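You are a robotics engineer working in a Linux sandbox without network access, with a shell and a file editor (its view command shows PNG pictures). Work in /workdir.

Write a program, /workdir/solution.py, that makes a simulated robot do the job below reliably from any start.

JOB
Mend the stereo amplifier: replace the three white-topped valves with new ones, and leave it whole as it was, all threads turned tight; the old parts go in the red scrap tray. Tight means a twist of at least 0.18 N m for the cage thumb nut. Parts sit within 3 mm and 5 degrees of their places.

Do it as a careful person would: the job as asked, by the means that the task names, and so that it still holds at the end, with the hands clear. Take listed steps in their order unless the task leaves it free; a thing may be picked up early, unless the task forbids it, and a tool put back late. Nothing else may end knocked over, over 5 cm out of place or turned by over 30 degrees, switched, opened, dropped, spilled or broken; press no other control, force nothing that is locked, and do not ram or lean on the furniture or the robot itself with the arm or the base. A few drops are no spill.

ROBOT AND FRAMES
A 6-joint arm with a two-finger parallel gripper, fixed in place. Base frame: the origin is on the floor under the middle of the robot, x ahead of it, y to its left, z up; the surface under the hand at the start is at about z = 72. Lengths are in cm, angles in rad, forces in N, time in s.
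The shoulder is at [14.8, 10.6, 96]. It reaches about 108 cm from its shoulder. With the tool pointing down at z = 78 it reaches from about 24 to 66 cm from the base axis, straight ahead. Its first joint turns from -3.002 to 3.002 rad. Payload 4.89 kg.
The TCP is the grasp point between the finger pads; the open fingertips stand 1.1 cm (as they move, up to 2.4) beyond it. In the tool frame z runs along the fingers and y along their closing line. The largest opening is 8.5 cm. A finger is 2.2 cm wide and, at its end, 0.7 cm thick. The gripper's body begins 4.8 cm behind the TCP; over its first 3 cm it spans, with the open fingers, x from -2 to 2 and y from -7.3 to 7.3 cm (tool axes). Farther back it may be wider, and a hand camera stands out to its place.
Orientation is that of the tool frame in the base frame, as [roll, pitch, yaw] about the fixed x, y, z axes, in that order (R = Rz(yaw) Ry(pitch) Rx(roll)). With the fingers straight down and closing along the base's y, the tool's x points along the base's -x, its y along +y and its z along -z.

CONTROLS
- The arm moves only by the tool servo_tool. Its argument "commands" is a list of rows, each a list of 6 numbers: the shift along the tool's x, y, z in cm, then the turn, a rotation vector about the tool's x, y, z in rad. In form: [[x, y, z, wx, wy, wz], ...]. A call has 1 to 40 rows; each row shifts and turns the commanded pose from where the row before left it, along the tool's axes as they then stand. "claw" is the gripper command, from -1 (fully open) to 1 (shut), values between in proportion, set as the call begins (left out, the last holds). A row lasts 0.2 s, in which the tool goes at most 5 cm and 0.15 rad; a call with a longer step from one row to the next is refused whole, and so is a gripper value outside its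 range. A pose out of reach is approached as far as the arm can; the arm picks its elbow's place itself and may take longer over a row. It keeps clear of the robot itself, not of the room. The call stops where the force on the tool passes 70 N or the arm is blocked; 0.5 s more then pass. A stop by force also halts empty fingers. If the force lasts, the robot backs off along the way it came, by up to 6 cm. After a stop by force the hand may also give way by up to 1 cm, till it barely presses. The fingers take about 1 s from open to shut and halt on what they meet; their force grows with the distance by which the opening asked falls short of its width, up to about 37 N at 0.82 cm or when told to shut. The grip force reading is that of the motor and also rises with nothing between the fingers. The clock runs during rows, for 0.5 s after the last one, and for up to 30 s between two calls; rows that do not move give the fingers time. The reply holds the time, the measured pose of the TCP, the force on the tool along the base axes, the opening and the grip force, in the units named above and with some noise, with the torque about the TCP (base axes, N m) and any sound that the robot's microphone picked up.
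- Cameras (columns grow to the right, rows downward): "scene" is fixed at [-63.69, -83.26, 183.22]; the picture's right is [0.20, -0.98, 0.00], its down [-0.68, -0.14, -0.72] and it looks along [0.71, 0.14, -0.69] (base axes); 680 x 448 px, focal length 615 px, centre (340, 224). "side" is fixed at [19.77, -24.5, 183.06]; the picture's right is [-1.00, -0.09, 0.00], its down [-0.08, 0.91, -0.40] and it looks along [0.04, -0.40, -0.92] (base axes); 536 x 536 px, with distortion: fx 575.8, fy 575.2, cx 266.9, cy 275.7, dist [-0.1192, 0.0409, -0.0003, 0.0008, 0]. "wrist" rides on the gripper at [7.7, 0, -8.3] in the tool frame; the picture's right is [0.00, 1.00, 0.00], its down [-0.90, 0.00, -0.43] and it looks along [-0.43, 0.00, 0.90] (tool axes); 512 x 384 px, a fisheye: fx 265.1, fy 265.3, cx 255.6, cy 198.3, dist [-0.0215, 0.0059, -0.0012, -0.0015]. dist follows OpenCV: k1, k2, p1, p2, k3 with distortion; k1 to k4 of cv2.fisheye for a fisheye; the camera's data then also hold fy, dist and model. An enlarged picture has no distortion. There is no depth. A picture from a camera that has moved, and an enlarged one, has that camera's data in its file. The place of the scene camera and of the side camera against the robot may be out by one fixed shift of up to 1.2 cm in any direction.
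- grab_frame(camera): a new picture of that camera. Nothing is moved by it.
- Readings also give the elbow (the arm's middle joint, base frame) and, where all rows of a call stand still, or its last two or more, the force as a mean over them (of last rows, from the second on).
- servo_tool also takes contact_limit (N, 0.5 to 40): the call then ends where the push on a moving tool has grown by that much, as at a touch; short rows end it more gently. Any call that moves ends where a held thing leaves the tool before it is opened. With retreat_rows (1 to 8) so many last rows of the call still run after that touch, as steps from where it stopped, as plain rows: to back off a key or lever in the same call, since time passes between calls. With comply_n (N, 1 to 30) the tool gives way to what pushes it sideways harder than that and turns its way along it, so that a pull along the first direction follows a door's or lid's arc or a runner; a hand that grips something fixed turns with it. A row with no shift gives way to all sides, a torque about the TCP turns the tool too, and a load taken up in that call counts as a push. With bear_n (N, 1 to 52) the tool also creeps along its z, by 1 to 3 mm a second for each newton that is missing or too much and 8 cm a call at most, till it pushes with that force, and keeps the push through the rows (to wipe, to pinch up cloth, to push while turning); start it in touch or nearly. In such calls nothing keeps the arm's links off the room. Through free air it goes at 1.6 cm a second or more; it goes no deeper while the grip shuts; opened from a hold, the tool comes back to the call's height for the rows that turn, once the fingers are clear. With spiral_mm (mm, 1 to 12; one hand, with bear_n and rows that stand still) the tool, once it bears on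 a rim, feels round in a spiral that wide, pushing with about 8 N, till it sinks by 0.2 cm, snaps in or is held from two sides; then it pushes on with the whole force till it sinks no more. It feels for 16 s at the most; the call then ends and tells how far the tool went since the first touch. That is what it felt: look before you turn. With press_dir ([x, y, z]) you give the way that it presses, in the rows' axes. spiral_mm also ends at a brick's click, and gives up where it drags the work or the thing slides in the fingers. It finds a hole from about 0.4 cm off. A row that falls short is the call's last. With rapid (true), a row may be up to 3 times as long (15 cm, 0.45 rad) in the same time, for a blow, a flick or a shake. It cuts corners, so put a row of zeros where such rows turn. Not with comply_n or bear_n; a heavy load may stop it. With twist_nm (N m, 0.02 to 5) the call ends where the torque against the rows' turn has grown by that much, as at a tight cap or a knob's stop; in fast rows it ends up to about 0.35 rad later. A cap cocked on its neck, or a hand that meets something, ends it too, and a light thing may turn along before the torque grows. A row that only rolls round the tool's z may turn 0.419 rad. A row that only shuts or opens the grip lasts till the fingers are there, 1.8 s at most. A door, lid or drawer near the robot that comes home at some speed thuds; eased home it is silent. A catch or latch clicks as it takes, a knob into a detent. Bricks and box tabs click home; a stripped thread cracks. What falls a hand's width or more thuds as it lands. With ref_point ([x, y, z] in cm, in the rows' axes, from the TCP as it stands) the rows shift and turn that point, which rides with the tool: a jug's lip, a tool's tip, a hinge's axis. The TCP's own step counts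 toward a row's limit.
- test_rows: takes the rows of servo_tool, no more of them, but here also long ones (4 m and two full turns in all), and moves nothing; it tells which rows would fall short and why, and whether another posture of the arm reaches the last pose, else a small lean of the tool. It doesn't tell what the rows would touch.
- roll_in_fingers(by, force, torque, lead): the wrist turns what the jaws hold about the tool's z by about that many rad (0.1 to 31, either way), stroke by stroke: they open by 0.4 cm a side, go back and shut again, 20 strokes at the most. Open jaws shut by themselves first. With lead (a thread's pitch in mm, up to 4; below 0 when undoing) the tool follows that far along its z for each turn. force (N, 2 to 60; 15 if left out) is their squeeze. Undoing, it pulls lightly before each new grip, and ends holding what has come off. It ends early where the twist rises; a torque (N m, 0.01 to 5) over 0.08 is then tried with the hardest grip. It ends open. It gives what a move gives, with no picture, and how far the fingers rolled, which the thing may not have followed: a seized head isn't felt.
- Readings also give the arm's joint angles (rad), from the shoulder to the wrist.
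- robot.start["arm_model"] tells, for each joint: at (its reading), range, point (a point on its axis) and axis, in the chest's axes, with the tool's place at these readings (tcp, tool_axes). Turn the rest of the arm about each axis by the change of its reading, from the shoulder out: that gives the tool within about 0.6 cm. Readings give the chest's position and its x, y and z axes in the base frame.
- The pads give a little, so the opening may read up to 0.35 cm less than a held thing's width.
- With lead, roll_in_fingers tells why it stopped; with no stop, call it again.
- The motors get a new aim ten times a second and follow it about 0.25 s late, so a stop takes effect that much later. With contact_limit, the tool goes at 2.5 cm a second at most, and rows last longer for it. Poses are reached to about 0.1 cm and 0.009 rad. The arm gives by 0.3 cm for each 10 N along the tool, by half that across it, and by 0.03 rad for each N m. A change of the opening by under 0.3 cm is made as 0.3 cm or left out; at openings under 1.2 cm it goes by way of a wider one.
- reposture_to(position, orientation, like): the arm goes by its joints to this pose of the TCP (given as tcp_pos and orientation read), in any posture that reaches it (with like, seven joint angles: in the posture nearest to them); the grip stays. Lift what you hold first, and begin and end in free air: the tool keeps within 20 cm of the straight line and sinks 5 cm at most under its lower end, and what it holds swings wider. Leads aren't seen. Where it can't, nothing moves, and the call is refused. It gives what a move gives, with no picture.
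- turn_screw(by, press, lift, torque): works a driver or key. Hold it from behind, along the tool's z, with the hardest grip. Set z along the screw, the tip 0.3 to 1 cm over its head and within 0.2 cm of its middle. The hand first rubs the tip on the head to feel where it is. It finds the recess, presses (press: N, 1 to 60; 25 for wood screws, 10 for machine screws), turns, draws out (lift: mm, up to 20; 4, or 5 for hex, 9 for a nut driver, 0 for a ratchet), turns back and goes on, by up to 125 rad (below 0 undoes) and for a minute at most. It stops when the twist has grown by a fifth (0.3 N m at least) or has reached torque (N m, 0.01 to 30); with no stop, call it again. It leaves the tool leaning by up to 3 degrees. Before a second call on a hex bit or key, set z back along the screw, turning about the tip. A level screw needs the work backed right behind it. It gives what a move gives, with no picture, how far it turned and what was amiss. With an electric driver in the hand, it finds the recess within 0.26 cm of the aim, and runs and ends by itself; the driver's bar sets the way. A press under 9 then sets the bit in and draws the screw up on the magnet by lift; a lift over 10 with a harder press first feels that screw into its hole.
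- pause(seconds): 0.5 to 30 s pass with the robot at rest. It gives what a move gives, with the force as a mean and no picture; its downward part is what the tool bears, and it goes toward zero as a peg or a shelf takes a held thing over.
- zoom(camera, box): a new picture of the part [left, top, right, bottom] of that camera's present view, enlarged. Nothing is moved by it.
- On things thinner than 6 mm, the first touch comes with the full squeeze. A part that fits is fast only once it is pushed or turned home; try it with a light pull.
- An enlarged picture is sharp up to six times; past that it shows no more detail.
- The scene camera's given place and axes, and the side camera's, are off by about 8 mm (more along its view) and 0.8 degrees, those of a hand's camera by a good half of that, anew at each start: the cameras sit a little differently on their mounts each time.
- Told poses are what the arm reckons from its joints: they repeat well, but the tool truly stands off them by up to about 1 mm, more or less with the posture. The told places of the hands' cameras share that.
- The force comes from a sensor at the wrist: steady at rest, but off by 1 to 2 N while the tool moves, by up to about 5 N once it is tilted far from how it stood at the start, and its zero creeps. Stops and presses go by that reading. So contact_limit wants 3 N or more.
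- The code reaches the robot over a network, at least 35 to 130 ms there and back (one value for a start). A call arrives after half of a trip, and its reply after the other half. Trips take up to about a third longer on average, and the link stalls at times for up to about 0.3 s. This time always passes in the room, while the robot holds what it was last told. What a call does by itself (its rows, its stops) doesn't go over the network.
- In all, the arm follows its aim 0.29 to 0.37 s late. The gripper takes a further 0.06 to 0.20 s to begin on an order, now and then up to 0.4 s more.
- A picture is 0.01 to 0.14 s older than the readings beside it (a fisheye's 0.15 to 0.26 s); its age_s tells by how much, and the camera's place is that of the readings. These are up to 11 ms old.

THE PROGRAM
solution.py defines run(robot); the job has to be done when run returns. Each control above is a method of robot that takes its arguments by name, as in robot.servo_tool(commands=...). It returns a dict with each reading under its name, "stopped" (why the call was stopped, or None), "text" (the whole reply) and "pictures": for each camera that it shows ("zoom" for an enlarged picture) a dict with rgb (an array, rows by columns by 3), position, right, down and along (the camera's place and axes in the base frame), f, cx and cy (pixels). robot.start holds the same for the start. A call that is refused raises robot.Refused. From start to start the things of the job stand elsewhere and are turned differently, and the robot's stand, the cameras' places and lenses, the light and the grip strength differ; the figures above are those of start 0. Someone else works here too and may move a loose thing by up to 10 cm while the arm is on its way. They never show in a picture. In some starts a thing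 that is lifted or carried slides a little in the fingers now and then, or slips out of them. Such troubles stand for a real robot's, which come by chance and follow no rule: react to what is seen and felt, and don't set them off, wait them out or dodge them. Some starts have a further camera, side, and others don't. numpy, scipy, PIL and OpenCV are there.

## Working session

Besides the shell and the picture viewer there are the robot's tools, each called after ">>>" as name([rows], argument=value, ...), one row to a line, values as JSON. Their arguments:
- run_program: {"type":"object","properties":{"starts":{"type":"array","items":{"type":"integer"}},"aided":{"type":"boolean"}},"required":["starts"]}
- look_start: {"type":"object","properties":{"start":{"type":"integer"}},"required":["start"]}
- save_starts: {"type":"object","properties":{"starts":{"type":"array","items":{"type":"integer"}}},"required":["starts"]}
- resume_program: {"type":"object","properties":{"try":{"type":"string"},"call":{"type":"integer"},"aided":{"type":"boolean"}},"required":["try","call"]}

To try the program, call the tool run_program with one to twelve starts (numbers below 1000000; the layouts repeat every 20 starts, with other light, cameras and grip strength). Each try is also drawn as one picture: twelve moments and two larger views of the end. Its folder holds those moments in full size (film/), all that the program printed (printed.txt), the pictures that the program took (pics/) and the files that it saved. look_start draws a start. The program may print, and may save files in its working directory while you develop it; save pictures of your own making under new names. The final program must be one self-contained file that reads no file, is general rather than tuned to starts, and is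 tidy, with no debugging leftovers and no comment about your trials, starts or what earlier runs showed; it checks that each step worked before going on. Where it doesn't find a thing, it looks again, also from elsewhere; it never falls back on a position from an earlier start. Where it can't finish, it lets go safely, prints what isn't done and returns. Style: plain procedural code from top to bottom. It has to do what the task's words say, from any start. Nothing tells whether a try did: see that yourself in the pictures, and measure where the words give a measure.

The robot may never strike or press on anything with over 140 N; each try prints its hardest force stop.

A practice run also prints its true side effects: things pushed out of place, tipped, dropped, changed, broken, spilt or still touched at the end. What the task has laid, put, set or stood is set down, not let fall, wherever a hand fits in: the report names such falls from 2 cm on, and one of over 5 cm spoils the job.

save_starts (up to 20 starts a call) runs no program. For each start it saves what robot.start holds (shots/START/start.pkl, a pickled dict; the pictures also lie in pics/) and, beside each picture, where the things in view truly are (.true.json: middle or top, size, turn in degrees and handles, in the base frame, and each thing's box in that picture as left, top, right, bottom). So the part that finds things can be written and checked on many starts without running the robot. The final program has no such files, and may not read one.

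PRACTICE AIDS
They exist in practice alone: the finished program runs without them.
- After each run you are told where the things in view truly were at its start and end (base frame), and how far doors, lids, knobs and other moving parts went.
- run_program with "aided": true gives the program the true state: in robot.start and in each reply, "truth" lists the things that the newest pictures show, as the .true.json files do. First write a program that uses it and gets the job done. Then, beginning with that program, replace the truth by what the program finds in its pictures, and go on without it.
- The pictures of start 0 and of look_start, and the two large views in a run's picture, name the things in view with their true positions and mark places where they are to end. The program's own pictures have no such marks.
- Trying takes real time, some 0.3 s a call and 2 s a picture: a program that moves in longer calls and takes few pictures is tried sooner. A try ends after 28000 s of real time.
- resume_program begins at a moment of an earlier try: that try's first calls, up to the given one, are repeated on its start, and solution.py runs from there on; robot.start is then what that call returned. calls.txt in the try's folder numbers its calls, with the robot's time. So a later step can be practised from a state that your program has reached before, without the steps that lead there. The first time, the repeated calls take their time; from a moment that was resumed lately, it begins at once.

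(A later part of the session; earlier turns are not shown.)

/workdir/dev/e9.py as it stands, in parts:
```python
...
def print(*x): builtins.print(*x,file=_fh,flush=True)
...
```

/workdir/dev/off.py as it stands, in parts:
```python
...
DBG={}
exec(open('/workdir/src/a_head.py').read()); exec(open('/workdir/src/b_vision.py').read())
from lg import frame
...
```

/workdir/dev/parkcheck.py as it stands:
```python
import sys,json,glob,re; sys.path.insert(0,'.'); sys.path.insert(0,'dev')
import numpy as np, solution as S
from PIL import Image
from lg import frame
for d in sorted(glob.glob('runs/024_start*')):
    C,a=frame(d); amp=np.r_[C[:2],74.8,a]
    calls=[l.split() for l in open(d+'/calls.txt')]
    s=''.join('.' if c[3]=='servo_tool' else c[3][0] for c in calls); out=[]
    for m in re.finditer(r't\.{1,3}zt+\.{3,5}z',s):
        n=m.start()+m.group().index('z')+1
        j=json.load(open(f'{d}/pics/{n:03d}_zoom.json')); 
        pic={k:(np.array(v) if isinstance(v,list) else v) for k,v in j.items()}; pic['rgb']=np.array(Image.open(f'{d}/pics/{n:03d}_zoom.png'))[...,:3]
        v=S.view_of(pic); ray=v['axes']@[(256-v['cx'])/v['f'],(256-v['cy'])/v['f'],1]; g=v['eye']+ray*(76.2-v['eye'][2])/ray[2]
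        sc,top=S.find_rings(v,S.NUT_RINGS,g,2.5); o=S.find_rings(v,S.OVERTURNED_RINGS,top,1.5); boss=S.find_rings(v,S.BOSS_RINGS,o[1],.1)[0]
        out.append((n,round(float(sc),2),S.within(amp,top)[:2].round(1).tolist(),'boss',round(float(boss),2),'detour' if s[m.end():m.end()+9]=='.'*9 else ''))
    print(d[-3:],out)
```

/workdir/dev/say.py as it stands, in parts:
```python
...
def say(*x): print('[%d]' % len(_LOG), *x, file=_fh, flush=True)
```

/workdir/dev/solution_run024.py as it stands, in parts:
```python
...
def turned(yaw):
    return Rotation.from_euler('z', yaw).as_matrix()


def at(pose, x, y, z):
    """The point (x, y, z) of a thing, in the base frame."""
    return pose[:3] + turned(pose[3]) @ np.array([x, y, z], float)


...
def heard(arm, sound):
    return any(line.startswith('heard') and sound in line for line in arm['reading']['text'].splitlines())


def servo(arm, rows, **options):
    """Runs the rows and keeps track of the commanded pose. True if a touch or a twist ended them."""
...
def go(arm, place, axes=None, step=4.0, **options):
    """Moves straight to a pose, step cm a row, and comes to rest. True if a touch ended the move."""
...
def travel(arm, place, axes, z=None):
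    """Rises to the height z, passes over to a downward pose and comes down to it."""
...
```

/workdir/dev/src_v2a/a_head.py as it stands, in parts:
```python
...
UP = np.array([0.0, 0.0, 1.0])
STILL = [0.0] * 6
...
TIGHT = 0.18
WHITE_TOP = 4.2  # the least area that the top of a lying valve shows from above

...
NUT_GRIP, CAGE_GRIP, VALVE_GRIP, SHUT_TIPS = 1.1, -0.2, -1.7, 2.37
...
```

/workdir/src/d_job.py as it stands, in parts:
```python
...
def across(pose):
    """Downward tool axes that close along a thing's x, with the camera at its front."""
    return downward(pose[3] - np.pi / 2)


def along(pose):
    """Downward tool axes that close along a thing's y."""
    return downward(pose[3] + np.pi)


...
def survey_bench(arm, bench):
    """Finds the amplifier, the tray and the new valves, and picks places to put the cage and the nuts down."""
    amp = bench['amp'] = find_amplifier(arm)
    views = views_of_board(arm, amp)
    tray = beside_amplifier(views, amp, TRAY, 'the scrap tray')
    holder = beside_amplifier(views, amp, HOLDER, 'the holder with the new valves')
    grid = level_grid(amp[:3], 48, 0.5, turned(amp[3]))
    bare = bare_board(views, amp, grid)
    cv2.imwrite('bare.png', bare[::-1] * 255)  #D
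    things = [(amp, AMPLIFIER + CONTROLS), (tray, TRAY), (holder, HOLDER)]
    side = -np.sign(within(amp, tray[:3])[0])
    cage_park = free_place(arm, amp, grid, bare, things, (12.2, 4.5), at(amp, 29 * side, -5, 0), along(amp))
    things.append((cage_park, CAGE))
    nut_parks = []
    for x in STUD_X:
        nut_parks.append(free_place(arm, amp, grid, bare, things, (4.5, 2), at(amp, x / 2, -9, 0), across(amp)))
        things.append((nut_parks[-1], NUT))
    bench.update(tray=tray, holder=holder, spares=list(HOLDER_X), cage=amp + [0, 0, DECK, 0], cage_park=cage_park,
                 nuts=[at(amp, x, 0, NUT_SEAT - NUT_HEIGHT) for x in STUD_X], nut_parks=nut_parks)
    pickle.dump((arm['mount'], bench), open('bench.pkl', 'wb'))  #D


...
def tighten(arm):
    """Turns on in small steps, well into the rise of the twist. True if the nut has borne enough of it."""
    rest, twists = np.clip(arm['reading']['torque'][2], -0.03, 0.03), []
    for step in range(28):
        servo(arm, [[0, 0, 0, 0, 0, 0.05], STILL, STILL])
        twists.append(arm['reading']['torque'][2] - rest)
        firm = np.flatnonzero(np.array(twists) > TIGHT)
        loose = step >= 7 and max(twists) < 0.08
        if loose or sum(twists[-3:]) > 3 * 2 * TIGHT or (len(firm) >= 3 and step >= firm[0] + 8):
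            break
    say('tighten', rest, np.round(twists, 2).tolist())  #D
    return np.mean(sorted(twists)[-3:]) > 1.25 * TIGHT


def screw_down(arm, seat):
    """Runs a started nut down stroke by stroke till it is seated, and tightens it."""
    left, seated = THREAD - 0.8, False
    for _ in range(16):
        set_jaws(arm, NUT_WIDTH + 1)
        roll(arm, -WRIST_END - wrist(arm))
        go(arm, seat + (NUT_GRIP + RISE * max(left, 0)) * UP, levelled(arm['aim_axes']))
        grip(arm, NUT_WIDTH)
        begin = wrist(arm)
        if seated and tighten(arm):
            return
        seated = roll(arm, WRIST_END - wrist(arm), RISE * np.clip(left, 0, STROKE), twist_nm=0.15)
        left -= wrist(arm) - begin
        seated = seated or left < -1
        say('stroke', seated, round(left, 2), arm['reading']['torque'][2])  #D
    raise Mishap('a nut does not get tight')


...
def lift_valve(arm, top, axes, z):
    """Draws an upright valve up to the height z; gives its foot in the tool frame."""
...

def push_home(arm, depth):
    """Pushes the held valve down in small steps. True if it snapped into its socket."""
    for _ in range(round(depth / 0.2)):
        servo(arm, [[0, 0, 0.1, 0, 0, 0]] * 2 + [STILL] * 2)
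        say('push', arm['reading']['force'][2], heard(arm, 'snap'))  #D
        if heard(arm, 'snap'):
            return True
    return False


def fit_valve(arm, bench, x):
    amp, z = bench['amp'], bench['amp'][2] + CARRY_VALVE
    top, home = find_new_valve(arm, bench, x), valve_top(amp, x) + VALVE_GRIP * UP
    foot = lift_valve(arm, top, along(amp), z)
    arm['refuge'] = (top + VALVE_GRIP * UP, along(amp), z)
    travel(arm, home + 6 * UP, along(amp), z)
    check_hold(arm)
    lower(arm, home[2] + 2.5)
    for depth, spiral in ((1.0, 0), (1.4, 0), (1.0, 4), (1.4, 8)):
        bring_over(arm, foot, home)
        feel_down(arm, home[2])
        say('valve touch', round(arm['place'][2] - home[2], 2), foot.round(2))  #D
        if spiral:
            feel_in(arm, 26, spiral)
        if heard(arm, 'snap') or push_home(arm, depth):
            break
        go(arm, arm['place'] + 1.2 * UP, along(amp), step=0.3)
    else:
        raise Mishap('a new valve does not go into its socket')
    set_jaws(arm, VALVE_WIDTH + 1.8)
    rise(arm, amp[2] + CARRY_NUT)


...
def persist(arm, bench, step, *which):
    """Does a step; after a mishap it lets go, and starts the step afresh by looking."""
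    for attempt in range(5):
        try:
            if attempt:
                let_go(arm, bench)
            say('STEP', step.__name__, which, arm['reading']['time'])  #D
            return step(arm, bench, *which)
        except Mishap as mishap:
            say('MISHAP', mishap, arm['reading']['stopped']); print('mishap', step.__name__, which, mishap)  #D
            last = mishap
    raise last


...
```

>>> run_program(starts=[43,47,54,51,56,49,42,48], aided=true)

```text
start 43: the program ran to its end; ended at 213 s after 132 calls; force stops 0; side effects: none; picture: runs/025_start43/film.png
truly, at the start (base frame, cm): valve cage middle [26.2, -57.3, 86.4], turned -135.0 degrees; mirror-topped valve middle [58.7, -41.0, 79.6], turned -135.0 degrees; mirror-topped valve middle [54.8, -44.9, 79.6], turned -135.0 degrees; mirror-topped valve middle [24.5, -58.9, 84.4], turned -135.0 degrees; mirror-topped valve middle [50.9, -48.8, 79.6], turned -135.0 degrees; cage thumb nut middle [33.8, -49.6, 90.6], turned -135.0 degrees; cage thumb nut middle [18.5, -64.9, 90.6], turned -135.0 degrees; white-topped valve middle [31.1, -52.4, 84.4], turned -135.0 degrees; white-topped valve middle [27.8, -55.6, 84.4], turned -135.0 degrees; white-topped valve middle [21.3, -62.2, 84.4], turned -135.0 degrees; scrap top [13.1, -86.6, 75.2], turned -135.0 degrees; red scrap tray middle [13.1, -86.6, 76.5], turned -135.0 degrees
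truly, at the end (base frame, cm): valve cage middle [26.2, -57.3, 86.4], turned -135.0 degrees; mirror-topped valve middle [58.7, -41.0, 79.6], turned -139.0 degrees; mirror-topped valve middle [54.8, -45.0, 79.6], turned -135.0 degrees; mirror-topped valve middle [24.5, -58.9, 84.4], turned -135.0 degrees; mirror-topped valve middle [50.9, -48.9, 79.6], turned -125.0 degrees; cage thumb nut middle [33.8, -49.6, 90.6], turned -135.0 degrees; cage thumb nut middle [18.5, -64.9, 90.6], turned -135.0 degrees; white-topped valve middle [31.1, -52.4, 84.4], turned -135.0 degrees; white-topped valve middle [27.8, -55.6, 84.4], turned -135.0 degrees; white-topped valve middle [21.3, -62.2, 84.4], turned -135.0 degrees; scrap top [13.1, -86.6, 75.2], turned -135.0 degrees; stereo amplifier middle [28.6, -59.7, 83.1], turned -135.0 degrees; beige repair board middle [28.3, -59.4, 74.0], turned -135.0 degrees; leaflet middle [47.1, -83.4, 85.3], turned -143.0 degrees; blue lead plug middle [71.9, -29.9, 72.7], turned 137.0 degrees; blue lead plug middle [76.9, -34.8, 72.7], turned -46.0 degrees

start 47: the program ran to its end; ended at 214 s after 133 calls; force stops 0; side effects: none; picture: runs/025_start47/film.png
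truly, at the start (base frame, cm): valve cage middle [33.2, -57.3, 86.4], turned -135.0 degrees; mirror-topped valve middle [65.8, -41.0, 79.6], turned -135.0 degrees; mirror-topped valve middle [61.9, -44.9, 79.6], turned -135.0 degrees; mirror-topped valve middle [31.6, -58.9, 84.4], turned -135.0 degrees; mirror-topped valve middle [58.0, -48.8, 79.6], turned -135.0 degrees; cage thumb nut middle [40.9, -49.6, 90.6], turned -135.0 degrees; cage thumb nut middle [25.6, -64.9, 90.6], turned -135.0 degrees; white-topped valve middle [38.1, -52.4, 84.4], turned -135.0 degrees; white-topped valve middle [34.9, -55.6, 84.4], turned -135.0 degrees; white-topped valve middle [28.4, -62.1, 84.4], turned -135.0 degrees; scrap top [20.2, -86.6, 75.2], turned -135.0 degrees
truly, at the end (base frame, cm): valve cage middle [33.2, -57.3, 86.4], turned -135.0 degrees; mirror-topped valve middle [65.8, -41.1, 79.6], turned -135.0 degrees; mirror-topped valve middle [61.9, -45.0, 79.6], turned -131.0 degrees; mirror-topped valve middle [31.6, -58.9, 84.4], turned -135.0 degrees; mirror-topped valve middle [58.0, -48.9, 79.6], turned -135.0 degrees; cage thumb nut middle [40.9, -49.6, 90.6], turned -135.0 degrees; cage thumb nut middle [25.6, -64.9, 90.6], turned -135.0 degrees; white-topped valve middle [38.1, -52.4, 84.4], turned -135.0 degrees; white-topped valve middle [34.9, -55.6, 84.4], turned -135.0 degrees; white-topped valve middle [28.4, -62.1, 84.4], turned -135.0 degrees; scrap top [20.2, -86.6, 75.2], turned -135.0 degrees; stereo amplifier middle [35.7, -59.7, 83.1], turned -135.0 degrees; beige repair board middle [35.4, -59.4, 74.0], turned -135.0 degrees; leaflet middle [60.1, -80.3, 85.3], turned -134.0 degrees; blue lead plug middle [79.0, -29.9, 72.7], turned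 137.0 degrees; blue lead plug middle [83.9, -34.8, 72.7], turned -46.0 degrees

start 54: the program ran to its end; ended at 207 s after 130 calls; force stops 0; side effects: none; picture: runs/025_start54/film.png
truly, at the start (base frame, cm): valve cage middle [29.7, -60.8, 86.4], turned -135.0 degrees; mirror-topped valve middle [62.2, -44.5, 79.6], turned -135.0 degrees; mirror-topped valve middle [58.3, -48.4, 79.6], turned -135.0 degrees; mirror-topped valve middle [28.1, -62.4, 84.4], turned -135.0 degrees; mirror-topped valve middle [54.5, -52.3, 79.6], turned -135.0 degrees; cage thumb nut middle [37.3, -53.2, 90.6], turned -135.0 degrees; cage thumb nut middle [22.1, -68.4, 90.6], turned -135.0 degrees; white-topped valve middle [34.6, -55.9, 84.4], turned -135.0 degrees; white-topped valve middle [31.3, -59.2, 84.4], turned -135.0 degrees; white-topped valve middle [24.8, -65.7, 84.4], turned -135.0 degrees; scrap top [16.6, -90.2, 75.2], turned -135.0 degrees; stereo amplifier middle [32.2, -63.3, 83.1], turned -135.0 degrees
truly, at the end (base frame, cm): valve cage middle [29.7, -60.8, 86.4], turned -135.0 degrees; mirror-topped valve middle [62.2, -44.5, 79.6], turned -128.0 degrees; mirror-topped valve middle [58.4, -48.4, 79.6], turned -135.0 degrees; mirror-topped valve middle [28.1, -62.4, 84.4], turned -135.0 degrees; mirror-topped valve middle [54.5, -52.4, 79.6], turned -132.0 degrees; cage thumb nut middle [37.3, -53.2, 90.6], turned -135.0 degrees; cage thumb nut middle [22.1, -68.4, 90.6], turned -135.0 degrees; white-topped valve middle [34.6, -55.9, 84.4], turned -135.0 degrees; white-topped valve middle [31.3, -59.2, 84.4], turned -135.0 degrees; white-topped valve middle [24.8, -65.7, 84.4], turned -135.0 degrees; scrap top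 [16.6, -90.2, 75.2], turned -135.0 degrees; stereo amplifier middle [32.2, -63.3, 83.1], turned -135.0 degrees; beige repair board middle [31.8, -62.9, 74.0], turned -135.0 degrees; leaflet middle [51.2, -86.7, 85.3], turned -141.0 degrees; blue lead plug middle [75.5, -33.4, 72.7], turned 137.0 degrees; blue lead plug middle [80.4, -38.4, 72.7], turned -46.0 degrees

start 51: the program ran to its end; ended at 222 s after 134 calls; force stops 0; side effects: none; picture: runs/025_start51/film.png
truly, at the start (base frame, cm): valve cage middle [26.2, -50.2, 86.4], turned -135.0 degrees; mirror-topped valve middle [58.7, -33.9, 79.6], turned -135.0 degrees; mirror-topped valve middle [54.8, -37.8, 79.6], turned -135.0 degrees; mirror-topped valve middle [24.5, -51.8, 84.4], turned -135.0 degrees; mirror-topped valve middle [50.9, -41.7, 79.6], turned -135.0 degrees; cage thumb nut middle [33.8, -42.6, 90.6], turned -135.0 degrees; cage thumb nut middle [18.5, -57.8, 90.6], turned -135.0 degrees; white-topped valve middle [31.1, -45.3, 84.4], turned -135.0 degrees; white-topped valve middle [27.8, -48.6, 84.4], turned -135.0 degrees; white-topped valve middle [21.3, -55.1, 84.4], turned -135.0 degrees; scrap top [13.1, -79.5, 75.2], turned -135.0 degrees; blue lead plug middle [71.9, -22.8, 72.7], turned 137.0 degrees
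truly, at the end (base frame, cm): valve cage middle [26.2, -50.2, 86.4], turned -135.0 degrees; mirror-topped valve middle [58.7, -33.9, 79.6], turned -130.0 degrees; mirror-topped valve middle [54.9, -37.8, 79.6], turned -135.0 degrees; mirror-topped valve middle [24.5, -51.8, 84.4], turned -135.0 degrees; mirror-topped valve middle [51.0, -41.6, 79.6], turned -138.0 degrees; cage thumb nut middle [33.8, -42.6, 90.6], turned -135.0 degrees; cage thumb nut middle [18.5, -57.8, 90.6], turned -135.0 degrees; white-topped valve middle [31.1, -45.3, 84.4], turned -135.0 degrees; white-topped valve middle [27.8, -48.6, 84.4], turned -135.0 degrees; white-topped valve middle [21.3, -55.1, 84.4], turned -135.0 degrees; scrap top [13.1, -79.5, 75.2], turned -135.0 degrees; stereo amplifier middle [28.6, -52.7, 83.1], turned -135.0 degrees; beige repair board middle [28.3, -52.3, 74.0], turned -135.0 degrees; leaflet middle [50.1, -73.9, 85.3], turned -131.0 degrees; blue lead plug middle [71.9, -22.8, 72.7], turned 137.0 degrees; blue lead plug middle [76.9, -27.8, 72.7], turned -46.0 degrees

start 56: the program ran to its end; ended at 208 s after 128 calls; force stops 0; side effects: none; picture: runs/025_start56/film.png
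truly, at the start (base frame, cm): valve cage middle [26.2, -64.3, 86.4], turned -135.0 degrees; mirror-topped valve middle [58.7, -48.1, 79.6], turned -135.0 degrees; mirror-topped valve middle [54.8, -52.0, 79.6], turned -135.0 degrees; mirror-topped valve middle [24.5, -66.0, 84.4], turned -135.0 degrees; mirror-topped valve middle [50.9, -55.9, 79.6], turned -135.0 degrees; cage thumb nut middle [33.8, -56.7, 90.6], turned -135.0 degrees; cage thumb nut middle [18.5, -72.0, 90.6], turned -135.0 degrees; white-topped valve middle [31.1, -59.5, 84.4], turned -135.0 degrees; white-topped valve middle [27.8, -62.7, 84.4], turned -135.0 degrees; white-topped valve middle [21.3, -69.2, 84.4], turned -135.0 degrees; scrap top [13.1, -93.7, 75.2], turned -135.0 degrees
truly, at the end (base frame, cm): valve cage middle [26.2, -64.3, 86.4], turned -135.0 degrees; mirror-topped valve middle [58.8, -48.1, 79.6], turned -140.0 degrees; mirror-topped valve middle [54.9, -52.0, 79.6], turned -140.0 degrees; mirror-topped valve middle [24.5, -66.0, 84.4], turned -135.0 degrees; mirror-topped valve middle [51.0, -55.9, 79.6], turned -135.0 degrees; cage thumb nut middle [33.8, -56.7, 90.6], turned -135.0 degrees; cage thumb nut middle [18.5, -72.0, 90.6], turned -135.0 degrees; white-topped valve middle [31.1, -59.5, 84.4], turned -135.0 degrees; white-topped valve middle [27.8, -62.7, 84.4], turned -135.0 degrees; white-topped valve middle [21.3, -69.2, 84.4], turned -135.0 degrees; scrap top [13.1, -93.7, 75.2], turned -135.0 degrees; stereo amplifier middle [28.7, -66.8, 83.1], turned -135.0 degrees; leaflet middle [51.8, -86.7, 85.3], turned -130.0 degrees; beige repair board middle [28.3, -66.5, 74.0], turned -135.0 degrees; blue lead plug middle [71.9, -37.0, 72.7], turned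 137.0 degrees; blue lead plug middle [76.9, -41.9, 72.7], turned -46.0 degrees

start 49: the program ran to its end; ended at 204 s after 127 calls; force stops 0; side effects: none; picture: runs/025_start49/film.png
truly, at the start (base frame, cm): valve cage middle [36.8, -60.8, 86.4], turned -135.0 degrees; mirror-topped valve middle [69.3, -44.5, 79.6], turned -135.0 degrees; mirror-topped valve middle [65.4, -48.4, 79.6], turned -135.0 degrees; mirror-topped valve middle [35.2, -62.4, 84.4], turned -135.0 degrees; mirror-topped valve middle [61.5, -52.3, 79.6], turned -135.0 degrees; cage thumb nut middle [44.4, -53.2, 90.6], turned -135.0 degrees; cage thumb nut middle [29.1, -68.4, 90.6], turned -135.0 degrees; white-topped valve middle [41.7, -55.9, 84.4], turned -135.0 degrees; white-topped valve middle [38.4, -59.2, 84.4], turned -135.0 degrees; white-topped valve middle [31.9, -65.7, 84.4], turned -135.0 degrees; scrap top [23.7, -90.2, 75.2], turned -135.0 degrees
truly, at the end (base frame, cm): valve cage middle [36.8, -60.8, 86.4], turned -135.0 degrees; mirror-topped valve middle [69.4, -44.6, 79.6], turned -135.0 degrees; mirror-topped valve middle [65.5, -48.5, 79.6], turned -133.0 degrees; mirror-topped valve middle [35.2, -62.4, 84.4], turned -135.0 degrees; mirror-topped valve middle [61.6, -52.3, 79.6], turned -135.0 degrees; cage thumb nut middle [44.4, -53.2, 90.6], turned -135.0 degrees; cage thumb nut middle [29.1, -68.4, 90.6], turned -135.0 degrees; white-topped valve middle [41.7, -55.9, 84.4], turned -135.0 degrees; white-topped valve middle [38.4, -59.2, 84.4], turned -135.0 degrees; white-topped valve middle [31.9, -65.7, 84.4], turned -135.0 degrees; scrap top [23.7, -90.2, 75.2], turned -135.0 degrees; stereo amplifier middle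 [39.3, -63.3, 83.1], turned -135.0 degrees; beige repair board middle [38.9, -62.9, 74.0], turned -135.0 degrees; leaflet middle [57.9, -83.6, 85.3], turned -133.0 degrees; blue lead plug middle [82.5, -33.4, 72.7], turned 137.0 degrees; blue lead plug middle [87.5, -38.4, 72.7], turned -46.0 degrees

start 42: the program ran to its end; ended at 200 s after 133 calls; force stops 0; side effects: none; picture: runs/025_start42/film.png
truly, at the start (base frame, cm): valve cage middle [26.2, -64.3, 86.4], turned -135.0 degrees; mirror-topped valve middle [58.7, -48.1, 79.6], turned -135.0 degrees; mirror-topped valve middle [54.8, -52.0, 79.6], turned -135.0 degrees; mirror-topped valve middle [24.5, -66.0, 84.4], turned -135.0 degrees; mirror-topped valve middle [50.9, -55.9, 79.6], turned -135.0 degrees; cage thumb nut middle [33.8, -56.7, 90.6], turned -135.0 degrees; cage thumb nut middle [18.5, -72.0, 90.6], turned -135.0 degrees; white-topped valve middle [31.1, -59.5, 84.4], turned -135.0 degrees; white-topped valve middle [27.8, -62.7, 84.4], turned -135.0 degrees; white-topped valve middle [21.3, -69.2, 84.4], turned -135.0 degrees; scrap top [13.1, -93.7, 75.2], turned -135.0 degrees
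truly, at the end (base frame, cm): valve cage middle [26.2, -64.3, 86.4], turned -135.0 degrees; mirror-topped valve middle [58.7, -48.0, 79.6], turned -140.0 degrees; mirror-topped valve middle [54.8, -52.1, 79.6], turned -131.0 degrees; mirror-topped valve middle [24.5, -66.0, 84.4], turned -135.0 degrees; mirror-topped valve middle [51.0, -55.9, 79.6], turned -135.0 degrees; cage thumb nut middle [33.8, -56.7, 90.6], turned -135.0 degrees; cage thumb nut middle [18.5, -72.0, 90.6], turned -135.0 degrees; white-topped valve middle [31.1, -59.5, 84.4], turned -135.0 degrees; white-topped valve middle [27.8, -62.7, 84.4], turned -135.0 degrees; white-topped valve middle [21.3, -69.2, 84.4], turned -135.0 degrees; scrap top [13.1, -93.7, 75.2], turned -135.0 degrees; stereo amplifier middle [28.7, -66.8, 83.1], turned -135.0 degrees; leaflet middle [52.2, -86.4, 85.3], turned -127.0 degrees; beige repair board middle [28.3, -66.5, 74.0], turned -135.0 degrees; blue lead plug middle [71.9, -37.0, 72.7], turned 137.0 degrees; blue lead plug middle [76.9, -41.9, 72.7], turned -46.0 degrees

start 48: the program ran to its end; ended at 217 s after 136 calls; force stops 0; side effects: none; picture: runs/025_start48/film.png
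truly, at the start (base frame, cm): valve cage middle [36.8, -60.8, 86.4], turned -135.0 degrees; mirror-topped valve middle [69.3, -44.5, 79.6], turned -135.0 degrees; mirror-topped valve middle [65.4, -48.4, 79.6], turned -135.0 degrees; mirror-topped valve middle [35.2, -62.4, 84.4], turned -135.0 degrees; mirror-topped valve middle [61.5, -52.3, 79.6], turned -135.0 degrees; cage thumb nut middle [44.4, -53.2, 90.6], turned -135.0 degrees; cage thumb nut middle [29.1, -68.4, 90.6], turned -135.0 degrees; white-topped valve middle [41.7, -55.9, 84.4], turned -135.0 degrees; white-topped valve middle [38.4, -59.2, 84.4], turned -135.0 degrees; white-topped valve middle [31.9, -65.7, 84.4], turned -135.0 degrees; scrap top [23.7, -90.2, 75.2], turned -135.0 degrees
truly, at the end (base frame, cm): valve cage middle [36.8, -60.8, 86.4], turned -135.0 degrees; mirror-topped valve middle [69.3, -44.5, 79.6], turned -136.0 degrees; mirror-topped valve middle [65.4, -48.5, 79.6], turned -135.0 degrees; mirror-topped valve middle [35.2, -62.4, 84.4], turned -135.0 degrees; mirror-topped valve middle [61.5, -52.4, 79.6], turned -135.0 degrees; cage thumb nut middle [44.4, -53.2, 90.6], turned -135.0 degrees; cage thumb nut middle [29.1, -68.4, 90.6], turned -135.0 degrees; white-topped valve middle [41.7, -55.9, 84.4], turned -135.0 degrees; white-topped valve middle [38.4, -59.2, 84.4], turned -135.0 degrees; white-topped valve middle [31.9, -65.7, 84.4], turned -135.0 degrees; scrap top [23.7, -90.2, 75.2], turned -135.0 degrees; stereo amplifier middle [39.3, -63.3, 83.1], turned -135.0 degrees; leaflet middle [62.6, -81.5, 85.3], turned -140.0 degrees; beige repair board middle [38.9, -62.9, 74.0], turned -135.0 degrees; blue lead plug middle [82.5, -33.4, 72.7], turned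 137.0 degrees; blue lead plug middle [87.5, -38.4, 72.7], turned -46.0 degrees
```

```bash
cd /workdir && cp dev/solution_run024.py solution.py; grep TWIST runs/025_*/dbg.txt | sed 's/runs.025_start//; s/.dbg.txt:\[[0-9]*\] TWIST//' | sort -k2 -n; ls runs/025_start43/pics | grep zoom.png | tail -9
```

```text
42 -10 [(0.0, 3.04), (0.0, 3.04), (0.0, 3.04), (0.0, 3.04), (0.0, 3.04)]
43 -10 [(-0.0, 3.03), (-0.0, 3.03), (-0.0, 3.03), (-0.0, 3.03), (-0.0, 3.03)]
47 -10 [(0.0, 3.04), (0.0, 3.04), (0.0, 3.04), (0.0, 3.04), (0.0, 3.04)]
48 -10 [(0.0, 3.04), (0.0, 3.04), (0.0, 3.04), (0.0, 3.04), (0.0, 3.04)]
49 -10 [(-0.0, 3.04), (-0.0, 3.04), (-0.0, 3.04), (-0.0, 3.04), (2.0, 3.04)]
51 -10 [(0.0, 3.04), (0.0, 3.04), (0.0, 3.04), (2.0, 3.04), (5.0, 3.01)]
54 -10 [(2.0, 3.0), (2.0, 3.0), (2.0, 3.0), (2.0, 3.0), (2.0, 3.0)]
56 -10 [(0.1, 3.04), (0.1, 3.04), (0.1, 3.04), (0.1, 3.04), (0.1, 3.04)]
42 0 [(0.0, 3.12), (0.0, 3.07), (0.0, 3.07), (0.0, 3.07), (0.0, 3.07)]
43 0 [(-0.0, 3.07), (-0.0, 3.07), (-0.0, 3.07), (-0.0, 3.07), (7.0, 3.07)]
47 0 [(0.0, 3.13), (0.0, 3.13), (0.0, 3.07), (0.0, 3.07), (0.0, 3.07)]
48 0 [(0.0, 3.12), (0.0, 3.08), (0.0, 3.08), (0.0, 3.08), (0.0, 3.08)]
49 0 [(-0.0, 3.07), (-0.0, 3.07), (-0.0, 3.07), (-0.0, 3.07), (-0.0, 3.07)]
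51 0 [(0.0, 3.07), (0.0, 3.07), (0.0, 3.07), (0.0, 3.07), (0.0, 3.07)]
54 0 [(0.0, 3.08), (0.0, 3.08), (0.0, 3.08), (0.0, 3.08), (0.0, 3.08)]
56 0 [(0.1, 3.07), (0.1, 3.07), (0.1, 3.07), (0.1, 3.07), (-4.9, 3.07)]
42 10 [(-1.0, 3.04), (-1.0, 3.04), (-1.0, 3.04), (-1.0, 3.04), (-1.0, 3.04)]
43 10 [(-0.0, 3.03), (-4.0, 3.0), (-4.0, 3.0), (-4.0, 3.0), (-4.0, 3.0)]
47 10 [(0.0, 3.04), (0.0, 3.04), (0.0, 3.04), (0.0, 3.04), (0.0, 3.04)]
48 10 [(-1.0, 3.04), (-1.0, 3.04), (-1.0, 3.04), (-1.0, 3.04), (-1.0, 3.04)]
49 10 [(-0.0, 3.04), (-0.0, 3.04), (-0.0, 3.04), (-0.0, 3.04), (-0.0, 3.04)]
51 10 [(0.0, 3.04), (0.0, 3.04), (0.0, 3.04), (0.0, 3.04), (-3.0, 3.01)]
54 10 [(0.0, 3.04), (0.0, 3.04), (0.0, 3.04), (0.0, 3.04), (0.0, 3.04)]
56 10 [(0.1, 3.04), (0.1, 3.04), (0.1, 3.04), (-3.9, 2.99), (-4.9, 2.99)]
060_zoom.png
073_zoom.png
084_zoom.png
095_zoom.png
109_zoom.png
119_zoom.png
130_zoom.png
142_zoom.png
152_zoom.png
```

```bash
cd /workdir && python3 - <<'EOF'
import re,glob
for d in sorted(glob.glob('runs/021_start*')):
    out=''
    for l in open(d+'/dbg.txt'):
        if 'STEP fit_valve' in l: out+='\n   '
        m=re.search(r'valve touch (\S+)',l)
        if m: out+=f' |{m[1]}:'
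        m=re.search(r'push (\S+) (\w+)',l)
        if m: out+=f' {float(m[1]):.0f}'+('*' if m[2]=='True' else '')
        if 'STEP fit_cage' in l: break
        if 'spiral' in l: out+=' SPIRAL'
    print(d[-2:],out)
EOF
python3 dev/lg.py runs/021_start55 252 279 mirror | grep -v '79.6\|84.4 *\]' | cut -c1-150 | head -60
```

```text
22 
    |0.56: 5 7 10 12 14 |0.55: 4 7 10 13 16 18 16*
    |0.59: 5 7 11 14 16 |0.58: 4 7 11 14 15 18 16*
    |0.61: 4 6 10 13 15 |0.6: 5 7 11 14 16 19 16*
42 
    |0.73: 3 4 7 10 12 |0.65: 4 6 9 11 14 17 20 |0.63: SPIRAL 11 13 14 18 15*
    |0.76: 2 5 7 11 14 |0.63: 4 6 10 12 14 18 14*
    |0.64: 4 6 10 13 14 |0.65: 4 6 10 12 14 18 15*
43 
    |0.83: 3 6 9 12 14 |0.82: 2 5 8 12 13 17 16*
    |0.68: 5 7 11 13 16 |0.67: 5 7 11 12 16 13*
    |0.68: 4 7 12 13 17 |0.69: 4 8 11 12 17 13*
45 
    |0.61: 5 7 10 14 15 |0.66: 4 8 10 13 15 19 16*
    |0.66: 5 8 11 14 16 |0.69: 4 7 10 14 16 19 16*
    |0.79: 4 7 11 14 16 |0.78: 4 6 11 13 16 19 17*
47 
    |0.66: 4 8 11 13 17 |0.73: 5 6 11 14 16 18 15*
    |0.68: 5 7 11 12 16 |0.67: 5 8 12 12 16 20 16*
    |0.8: 2 4 8 11 14 |0.66: 4 8 11 14 16 19 16*
48 
    |0.61: 5 7 10 13 15 |0.61: 5 7 10 13 15 18 16*
    |0.63: 4 7 11 14 16 |0.59: 4 7 10 13 15 18 15*
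    |0.67: 3 6 10 13 15 |0.73: 4 6 10 12 15 18 15*
51 
    |0.79: 3 5 9 11 14 |0.68: 4 7 11 13 17 20 17*
    |0.63: 6 10 13 15 16 |0.62: 4 7 12 13 16 20 18*
    |0.64: 5 8 11 13 17 |0.61: 5 8 12 13 16 14*
52 
    |0.68: 5 8 11 14 16 |0.72: 5 8 12 14 16 13 16*
    |0.7: 5 9 12 15 18 |0.7: 5 8 11 15 18 21 18*
    |0.82: 4 6 10 13 16 |0.71: 5 7 12 13 17 21 19*
54 
    |0.83: 2 5 9 11 14 |0.71: 4 7 10 12 15 18 15*
    |0.61: 4 7 10 12 16 |0.66: 5 6 11 13 16 18 15*
    |0.58: 6 8 12 11 16 |0.61: 5 7 11 13 16 19 16*
55 
    |0.7: 4 6 10 12 15 |0.84: 2 4 8 10 12 16 18 |0.7: SPIRAL 4 8 12 16 14*
    |0.65: 4 6 10 13 15 |0.66: 3 6 10 13 15 18 16*
    |0.7: 4 7 10 12 16 |0.69: 4 7 10 12 15 19 16*
56 
    |0.71: 4 8 10 14 15 |0.71: 4 7 10 12 14 18 20 |0.72: SPIRAL
    |0.65: 5 7 11 13 15 |0.68: 4 8 10 13 15 18 16*
    |0.7: 5 8 11 13 16 |0.75: 5 7 11 14 16 19 16*
57 
    |0.81: 2 4 8 11 13 |0.68: 3 6 10 11 15 19 15*
    |0.63: 4 6 11 14 15 |0.68: 3 6 11 12 16 19 18*
    |0.7: 4 7 10 14 17 |0.76: 3 6 9 12 15 18 17*
252 t498.7 [ 6.89 -0.03 89.42] F[0.9, -0.4, -0.6] Tz-0.03 w3.08 q0.97 11 {'contact_limit': 6} lower:416<fit_valve:1163<persist:1188 
       mirror-topped valve [ 6.92 -0.01 86.8 ] -45.0 0
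253 t503.6 [ 6.89  0.02 87.6 ] F[1.5, -0.3, 0.5] Tz-0.05 w3.08 q0.97 28 {'contact_limit': 4} feel_down:422<fit_valve:1166<persist:1188 stopped in row 
       mirror-topped valve [ 6.92 -0.01 85.  ] -45.0 0
254 t505.1 [ 6.9   0.03 87.6 ] F[0.5, -0.4, 4.1] Tz-0.05 w3.08 q0.97 4  push_home:1149<fit_valve:1170<persist:1188 
       mirror-topped valve [ 6.92 -0.01 85.  ] -45.0 0
255 t506.6 [ 6.9   0.03 87.55] F[-0.1, -0.7, 6.5] Tz-0.04 w3.08 q0.97 4  push_home:1149<fit_valve:1170<persist:1188 
       mirror-topped valve [-34.52  11.45  79.5 ] -45.0 0
       mirror-topped valve [-29.    11.45  79.5 ] -45.0 0
       mirror-topped valve [ 6.92 -0.01 84.9 ] -45.0 0
256 t508.1 [ 6.92  0.04 87.49] F[-0.6, -0.9, 10.2] Tz-0.04 w3.08 q0.97 4  push_home:1149<fit_valve:1170<persist:1188 
       mirror-topped valve [-34.52  11.45  79.5 ] -45.0 0
       mirror-topped valve [-29.    11.45  79.5 ] -45.0 0
       mirror-topped valve [ 6.92 -0.01 84.9 ] -45.0 0
257 t509.6 [ 6.9   0.04 87.36] F[-0.6, -1.3, 12.3] Tz0.0 w3.08 q0.97 4  push_home:1149<fit_valve:1170<persist:1188 
       mirror-topped valve [-34.52  11.45  79.5 ] -45.0 0
       mirror-topped valve [-29.    11.45  79.5 ] -45.0 0
       mirror-topped valve [ 6.92 -0.01 84.8 ] -45.0 0
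258 t511.0 [ 6.91  0.05 87.35] F[-1.7, -1.4, 14.7] Tz0.01 w3.08 q0.97 4  push_home:1149<fit_valve:1170<persist:1188 
       mirror-topped valve [-34.52  11.45  79.5 ] -45.0 0
       mirror-topped valve [-29.    11.45  79.5 ] -45.0 0
       mirror-topped valve [ 6.92 -0.01 84.7 ] -45.0 0
259 t513.5 [ 6.98  0.11 88.52] F[0.7, -0.6, -0.9] Tz-0.03 w3.08 q0.97 9  go:351<fit_valve:1172<persist:1188 
       mirror-topped valve [ 6.99  0.06 85.9 ] -45.0 0
260 t514.8 [ 6.9  -0.11 88.61] F[1.0, -0.3, -1.0] Tz-0.02 w3.08 q0.97 3  bring_over:453<fit_valve:1165<persist:1188 
       mirror-topped valve [ 6.92 -0.15 86.  ] -45.0 0
261 t517.6 [ 6.9  -0.03 87.74] F[1.3, -0.2, -0.6] Tz0.0 w3.08 q0.97 19 {'contact_limit': 4} feel_down:422<fit_valve:1166<persist:1188 stopped in row 1
       mirror-topped valve [ 6.92 -0.01 85.1 ] -45.0 0
262 t519.1 [ 6.86  0.03 87.64] F[2.9, -0.1, 1.9] Tz-0.02 w3.08 q0.97 4  push_home:1149<fit_valve:1170<persist:1188 
       mirror-topped valve [ 6.92 -0.01 85.1 ] -45.0 0
263 t520.5 [ 6.86 -0.02 87.55] F[3.7, 1.4, 4.5] Tz-0.02 w3.08 q0.97 4  push_home:1149<fit_valve:1170<persist:1188 
       mirror-topped valve [ 6.92 -0.01 85.  ] -45.0 0
264 t522.0 [ 6.89  0.03 87.5 ] F[0.9, 0.1, 7.9] Tz-0.02 w3.08 q0.97 4  push_home:1149<fit_valve:1170<persist:1188 
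       mirror-topped valve [-34.52  11.45  79.5 ] -45.0 0
       mirror-topped valve [-29.    11.45  79.5 ] -45.0 0
       mirror-topped valve [ 6.92 -0.01 84.9 ] -45.0 0
265 t523.5 [ 6.88  0.01 87.49] F[2.2, 1.3, 10.4] Tz-0.02 w3.08 q0.97 4  push_home:1149<fit_valve:1170<persist:1188 
       mirror-topped valve [-34.52  11.45  79.5 ] -45.0 0
       mirror-topped valve [-29.    11.45  79.5 ] -45.0 0
       mirror-topped valve [ 6.92 -0.01 84.9 ] -45.0 0
266 t525.0 [ 6.87  0.01 87.36] F[2.3, 0.1, 12.5] Tz-0.03 w3.08 q0.97 4  push_home:1149<fit_valve:1170<persist:1188 
       mirror-topped valve [-34.52  11.45  79.5 ] -45.0 0
       mirror-topped valve [-29.    11.45  79.5 ] -45.0 0
       mirror-topped valve [ 6.92 -0.01 84.8 ] -45.0 0
267 t526.5 [ 6.88 -0.01 87.31] F[1.6, 1.3, 16.3] Tz-0.04 w3.08 q0.97 4  push_home:1149<fit_valve:1170<persist:1188 
       mirror-topped valve [-34.52  11.45  79.5 ] -45.0 0
       mirror-topped valve [-29.    11.45  79.5 ] -45.0 0
       mirror-topped valve [ 6.92 -0.01 84.7 ] -45.0 0
268 t527.9 [ 6.88  0.02 87.26] F[0.9, -0.3, 18.4] Tz-0.04 w3.08 q0.97 4  push_home:1149<fit_valve:1170<persist:1188 
       mirror-topped valve [-34.52  11.45  79.5 ] -45.0 0
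       mirror-topped valve [-29.    11.45  79.5 ] -45.0 0
       mirror-topped valve [ 6.92 -0.01 84.7 ] -45.0 0
269 t530.6 [ 6.83 -0.   88.43] F[1.0, -0.1, -0.8] Tz-0.05 w3.08 q0.97 10  go:351<fit_valve:1172<persist:1188 
       mirror-topped valve [ 6.92 -0.01 85.8 ] -45.0 0
270 t531.9 [ 6.93  0.08 88.42] F[0.8, -0.1, -0.6] Tz-0.03 w3.08 q0.97 3  bring_over:453<fit_valve:1165<persist:1188 
       mirror-topped valve [ 6.99  0.06 85.8 ] -45.0 0
271 t534.9 [ 6.89  0.04 87.6 ] F[0.7, 0.3, -0.1] Tz-0.02 w3.08 q0.97 18 {'contact_limit': 4} feel_down:422<fit_valve:1166<persist:1188 stopped in row 
       mirror-topped valve [ 6.92 -0.01 85.  ] -45.0 0
272 t543.5 [ 7.03 -0.44 87.28] F[1.2, -0.4, -1.0] Tz-0.01 w3.08 q0.94 3 {'bear_n': 26, 'spiral_mm': 4} feel_in:427<fit_valve:1169<persist:1188 the too
       mirror-topped valve [ 6.92 -0.29 84.7 ] -45.0 4
```

```bash
cd /workdir && sed -i "s|n=m.start()+m.group().index('z')+1|n=m.start()+m.group().index('z')+1; zs=sorted(glob.glob(d+'/pics/*_zoom.json')); f=zs[s[:n].count('z')-1]|; s|open(f'{d}/pics/{n:03d}_zoom.json')|open(f)|; s|Image.open(f'{d}/pics/{n:03d}_zoom.png')|Image.open(f[:-4]+'png')|" dev/parkcheck.py && python3 dev/parkcheck.py
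```

```text
100 [(385, 0.87, [-5.6, -10.4], 'boss', 0.0, ''), (464, 0.88, [5.4, -10.5], 'boss', 0.0, '')]
101 [(379, 0.86, [-5.2, -11.2], 'boss', 0.0, ''), (459, 0.88, [5.8, -11.2], 'boss', 0.0, '')]
102 [(384, 0.87, [-5.9, -9.4], 'boss', 0.0, 'detour'), (405, 0.76, [-28.9, -4.9], 'boss', 0.0, ''), (511, 0.88, [5.5, -9.5], 'boss', 0.0, 'detour'), (532, 0.76, [-28.9, -4.9], 'boss', 0.0, '')]
104 [(385, 0.88, [-6.2, -10.4], 'boss', 0.0, ''), (463, 0.89, [4.9, -10.3], 'boss', 0.0, '')]
106 [(383, 0.83, [-4.9, -8.9], 'boss', 0.0, 'detour'), (404, 0.67, [-28.3, -4.7], 'boss', 0.0, ''), (498, 0.87, [6.1, -8.8], 'boss', 0.0, 'detour'), (522, 0.68, [-28.5, -4.8], 'boss', 0.0, '')]
107 [(388, 0.85, [-4.7, -9.0], 'boss', 0.0, ''), (429, 0.7, [-28.6, -4.4], 'boss', 0.05, ''), (512, 0.88, [5.9, -9.4], 'boss', 0.0, '')]
109 [(383, 0.86, [-5.3, -9.0], 'boss', 0.0, 'detour'), (404, 0.71, [-28.9, -4.6], 'boss', 0.0, ''), (484, 0.86, [5.6, -9.5], 'boss', 0.0, '')]
110 [(400, 0.89, [-5.3, -9.2], 'boss', 0.0, 'detour'), (421, 0.73, [-28.7, -4.9], 'boss', 0.0, ''), (517, 0.89, [5.6, -9.3], 'boss', 0.0, 'detour'), (538, 0.73, [-28.8, -5.0], 'boss', 0.0, '')]
113 [(383, 0.82, [-5.3, -9.9], 'boss', 0.0, ''), (465, 0.83, [5.7, -9.9], 'boss', 0.0, '')]
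115 [(378, 0.9, [-4.9, -8.9], 'boss', 0.0, 'detour'), (398, 0.8, [-28.4, -4.6], 'boss', 0.0, ''), (496, 0.92, [5.5, -8.9], 'boss', 0.0, 'detour'), (517, 0.81, [-28.4, -4.7], 'boss', 0.0, '')]
118 [(386, 0.86, [-5.3, -9.3], 'boss', 0.0, ''), (466, 0.88, [5.1, -8.8], 'boss', 0.0, '')]
119 [(393, 0.87, [-5.1, -9.6], 'boss', 0.0, 'detour'), (413, 0.77, [-29.2, -5.2], 'boss', 0.0, ''), (491, 0.88, [4.9, -9.5], 'boss', 0.0, 'detour'), (512, 0.74, [-29.1, -5.2], 'boss', 0.0, '')]
```

```bash
cd /workdir && python3 - <<'EOF'
def sub(path, pairs):
    s=open(path).read()
    for a,b in pairs:
        assert s.count(a)==1,(a,s.count(a))
        s=s.replace(a,b)
    open(path,'w').write(s)
sub('src/a_head.py',[
("WHITE_TOP = 4.2","VALVE_FLATS = np.pi / 12  # a valve is twelve-sided, and two of its flats face this far from the amplifier's y\nWHITE_TOP = 4.2"),
])
sub('src/d_job.py',[
("at(amp, x / 2, -9, 0), across(amp))","at(amp, x / 2, -10, 0), across(amp))"),
('''def push_home(arm, depth):
    """Pushes the held valve down in small steps. True if it snapped into its socket."""
    for _ in range(round(depth / 0.2)):
        servo(arm, [[0, 0, 0.1, 0, 0, 0]] * 2 + [STILL] * 2)
        say('push', arm['reading']['force'][2], heard(arm, 'snap'))  #D
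        if heard(arm, 'snap'):
            return True
    return False
''','''def push_home(arm, push):
    """Pushes the held valve down in small steps, up to this force. True if it snapped into its socket."""
    for _ in range(10):
        servo(arm, [[0, 0, 0.1, 0, 0, 0]] * 2 + [STILL] * 2)
        say('push', arm['reading']['force'][2], heard(arm, 'snap'))  #D
        if heard(arm, 'snap') or arm['reading']['force'][2] > push:
            break
    return heard(arm, 'snap')
'''),
("""    foot = lift_valve(arm, top, along(amp), z)
    arm['refuge'] = (top + VALVE_GRIP * UP, along(amp), z)
    travel(arm, home + 6 * UP, along(amp), z)
""","""    axes = turned(VALVE_FLATS) @ along(amp)
    foot = lift_valve(arm, top, axes, z)
    arm['refuge'] = (top + VALVE_GRIP * UP, axes, z)
    travel(arm, home + 6 * UP, axes, z)
"""),
("for depth, spiral in ((1.0, 0), (1.4, 0), (1.0, 4), (1.4, 8)):","for push, spiral in ((24, 0), (28, 0), (24, 4), (28, 8)):"),
("push_home(arm, depth):\n            break\n        go(arm, arm['place'] + 1.2 * UP, along(amp), step=0.3)","push_home(arm, push):\n            break\n        go(arm, arm['place'] + 1.2 * UP, axes, step=0.3)"),
('"""Turns on in small steps, well into the rise of the twist. True if the nut has borne enough of it."""','"""Turns on in small steps, well into the rise of the twist; gives the twist that the nut has borne."""'),
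("    return np.mean(sorted(twists)[-3:]) > 1.25 * TIGHT\n","    return np.mean(sorted(twists)[-3:])\n"),
("""        if seated and tighten(arm):
            return
""","""        twist = tighten(arm) if seated else 0
        if twist > 1.25 * TIGHT:
            print(f'A thumb nut is tightened to {twist:.2f} N m.')
            return
"""),
("""            say('MISHAP', mishap, arm['reading']['stopped']); print('mishap', step.__name__, which, mishap)  #D
""","""            say('MISHAP', mishap, arm['reading']['stopped'])  #D
            print(f'Setback in {step.__name__}: {mishap}.')
"""),
])
EOF
dev/build.sh dev; cat dev/tight2.py; python3 dev/tight2.py 021
```

```text
1288 solution.py
import sys,glob; sys.path.insert(0,'/workdir/dev')
from lg import *
ALL=[]
def show(d):
    L=load(d); loc=locf(d); rows=[]
    for i,e in enumerate(L):
        if e['tcp_pos'] is None or not any(s.startswith('screw_down') for s in e['stack']): continue
        p=loc(e['tcp_pos']); side=int(np.sign(p[0]))
        t=[t for t in e.get('truth',[]) if 'nut' in t['name'] and abs(loc(t['centre'])[0]-p[0])<1 and abs(loc(t['centre'])[1])<1]
        if t: rows.append((side,any(s.startswith('tighten') for s in e['stack']),e['torque'][2],t[0]['yaw'],e['finger_force'],e['joint angles'][-1]))
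    for side in (-1,1):
        r=[x for x in rows if x[0]==side]
        k=[j for j,x in enumerate(r) if x[1]]
        if not k: continue
        y=-np.degrees(np.unwrap(np.radians([x[3] for x in r]))); y-=y[-1]
        pts=np.array([(y[j],r[j][2]) for j in k if y[j]-y[j-1]>=1.5 and y[j]>-45])
        if len(pts)==0: print(d[-7:],side,'no moving steps'); continue
        est=np.mean(pts[:,1]-0.0135*pts[:,0])
        ALL.append((pts,est))
        print(d[-7:],side,'grip',max(x[4] for x in r),'turn in tighten %.0f'%-y[k[0]-1],'n',len(pts),'est final %.2f'%est,'top3 %.2f'%np.mean(sorted(r[j][2] for j in k)[-3:]),'max %.2f'%max(r[j][2] for j in k))
for b in sys.argv[1:]:
    for d in sorted(glob.glob(f'/workdir/runs/{b}_start*')): show(d)
X=np.concatenate([p[:,0]-p[:,0].mean() for p,_ in ALL]); Y=np.concatenate([p[:,1]-p[:,1].mean() for p,_ in ALL])
print('slope',X@Y/(X@X),'sd',np.std(Y-X*(X@Y/(X@X))))
start22 -1 grip 39.6 turn in tighten 17 n 7 est final 0.31 top3 0.29 max 0.31
start22 1 grip 39.4 turn in tighten 23 n 7 est final 0.31 top3 0.26 max 0.28
start42 -1 grip 41.3 turn in tighten 12 n 5 est final 0.31 top3 0.30 max 0.43
start42 1 grip 41.4 turn in tighten 20 n 8 est final 0.34 top3 0.35 max 0.37
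start43 -1 grip 38.3 turn in tighten 11 n 4 est final 0.32 top3 0.28 max 0.30
start43 1 no moving steps
start45 -1 no moving steps
start45 1 grip 36.5 turn in tighten 8 n 2 est final 0.36 top3 0.33 max 0.33
start47 -1 grip 38.5 turn in tighten 32 n 6 est final 0.42 top3 0.37 max 0.39
start47 1 grip 38.3 turn in tighten 8 n 3 est final 0.31 top3 0.29 max 0.34
start48 -1 grip 36.4 turn in tighten 8 n 3 est final 0.35 top3 0.32 max 0.32
start48 1 no moving steps
start51 -1 grip 43.5 turn in tighten 80 n 11 est final 0.30 top3 0.38 max 0.44
start51 1 grip 43.5 turn in tighten 6 n 1 est final 0.28 top3 0.32 max 0.35
start52 -1 grip 37.4 turn in tighten 17 n 6 est final 0.29 top3 0.29 max 0.33
start52 1 grip 37.4 turn in tighten 22 n 7 est final 0.27 top3 0.27 max 0.32
start54 -1 grip 31.4 turn in tighten 20 n 7 est final 0.30 top3 0.30 max 0.31
start54 1 grip 31.5 turn in tighten 12 n 2 est final 0.36 top3 0.33 max 0.35
start55 -1 grip 40.5 turn in tighten 11 n 5 est final 0.35 top3 0.32 max 0.37
start55 1 grip 40.3 turn in tighten 8 n 3 est final 0.32 top3 0.33 max 0.36
start56 -1 grip 31.5 turn in tighten 10 n 3 est final 0.34 top3 0.30 max 0.32
start56 1 no moving steps
start57 -1 grip 40.2 turn in tighten 27 n 12 est final 0.36 top3 0.39 max 0.42
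start57 1 grip 40.3 turn in tighten 20 n 7 est final 0.32 top3 0.29 max 0.34
slope 0.015208650051449647 sd 0.0494408638782379
```

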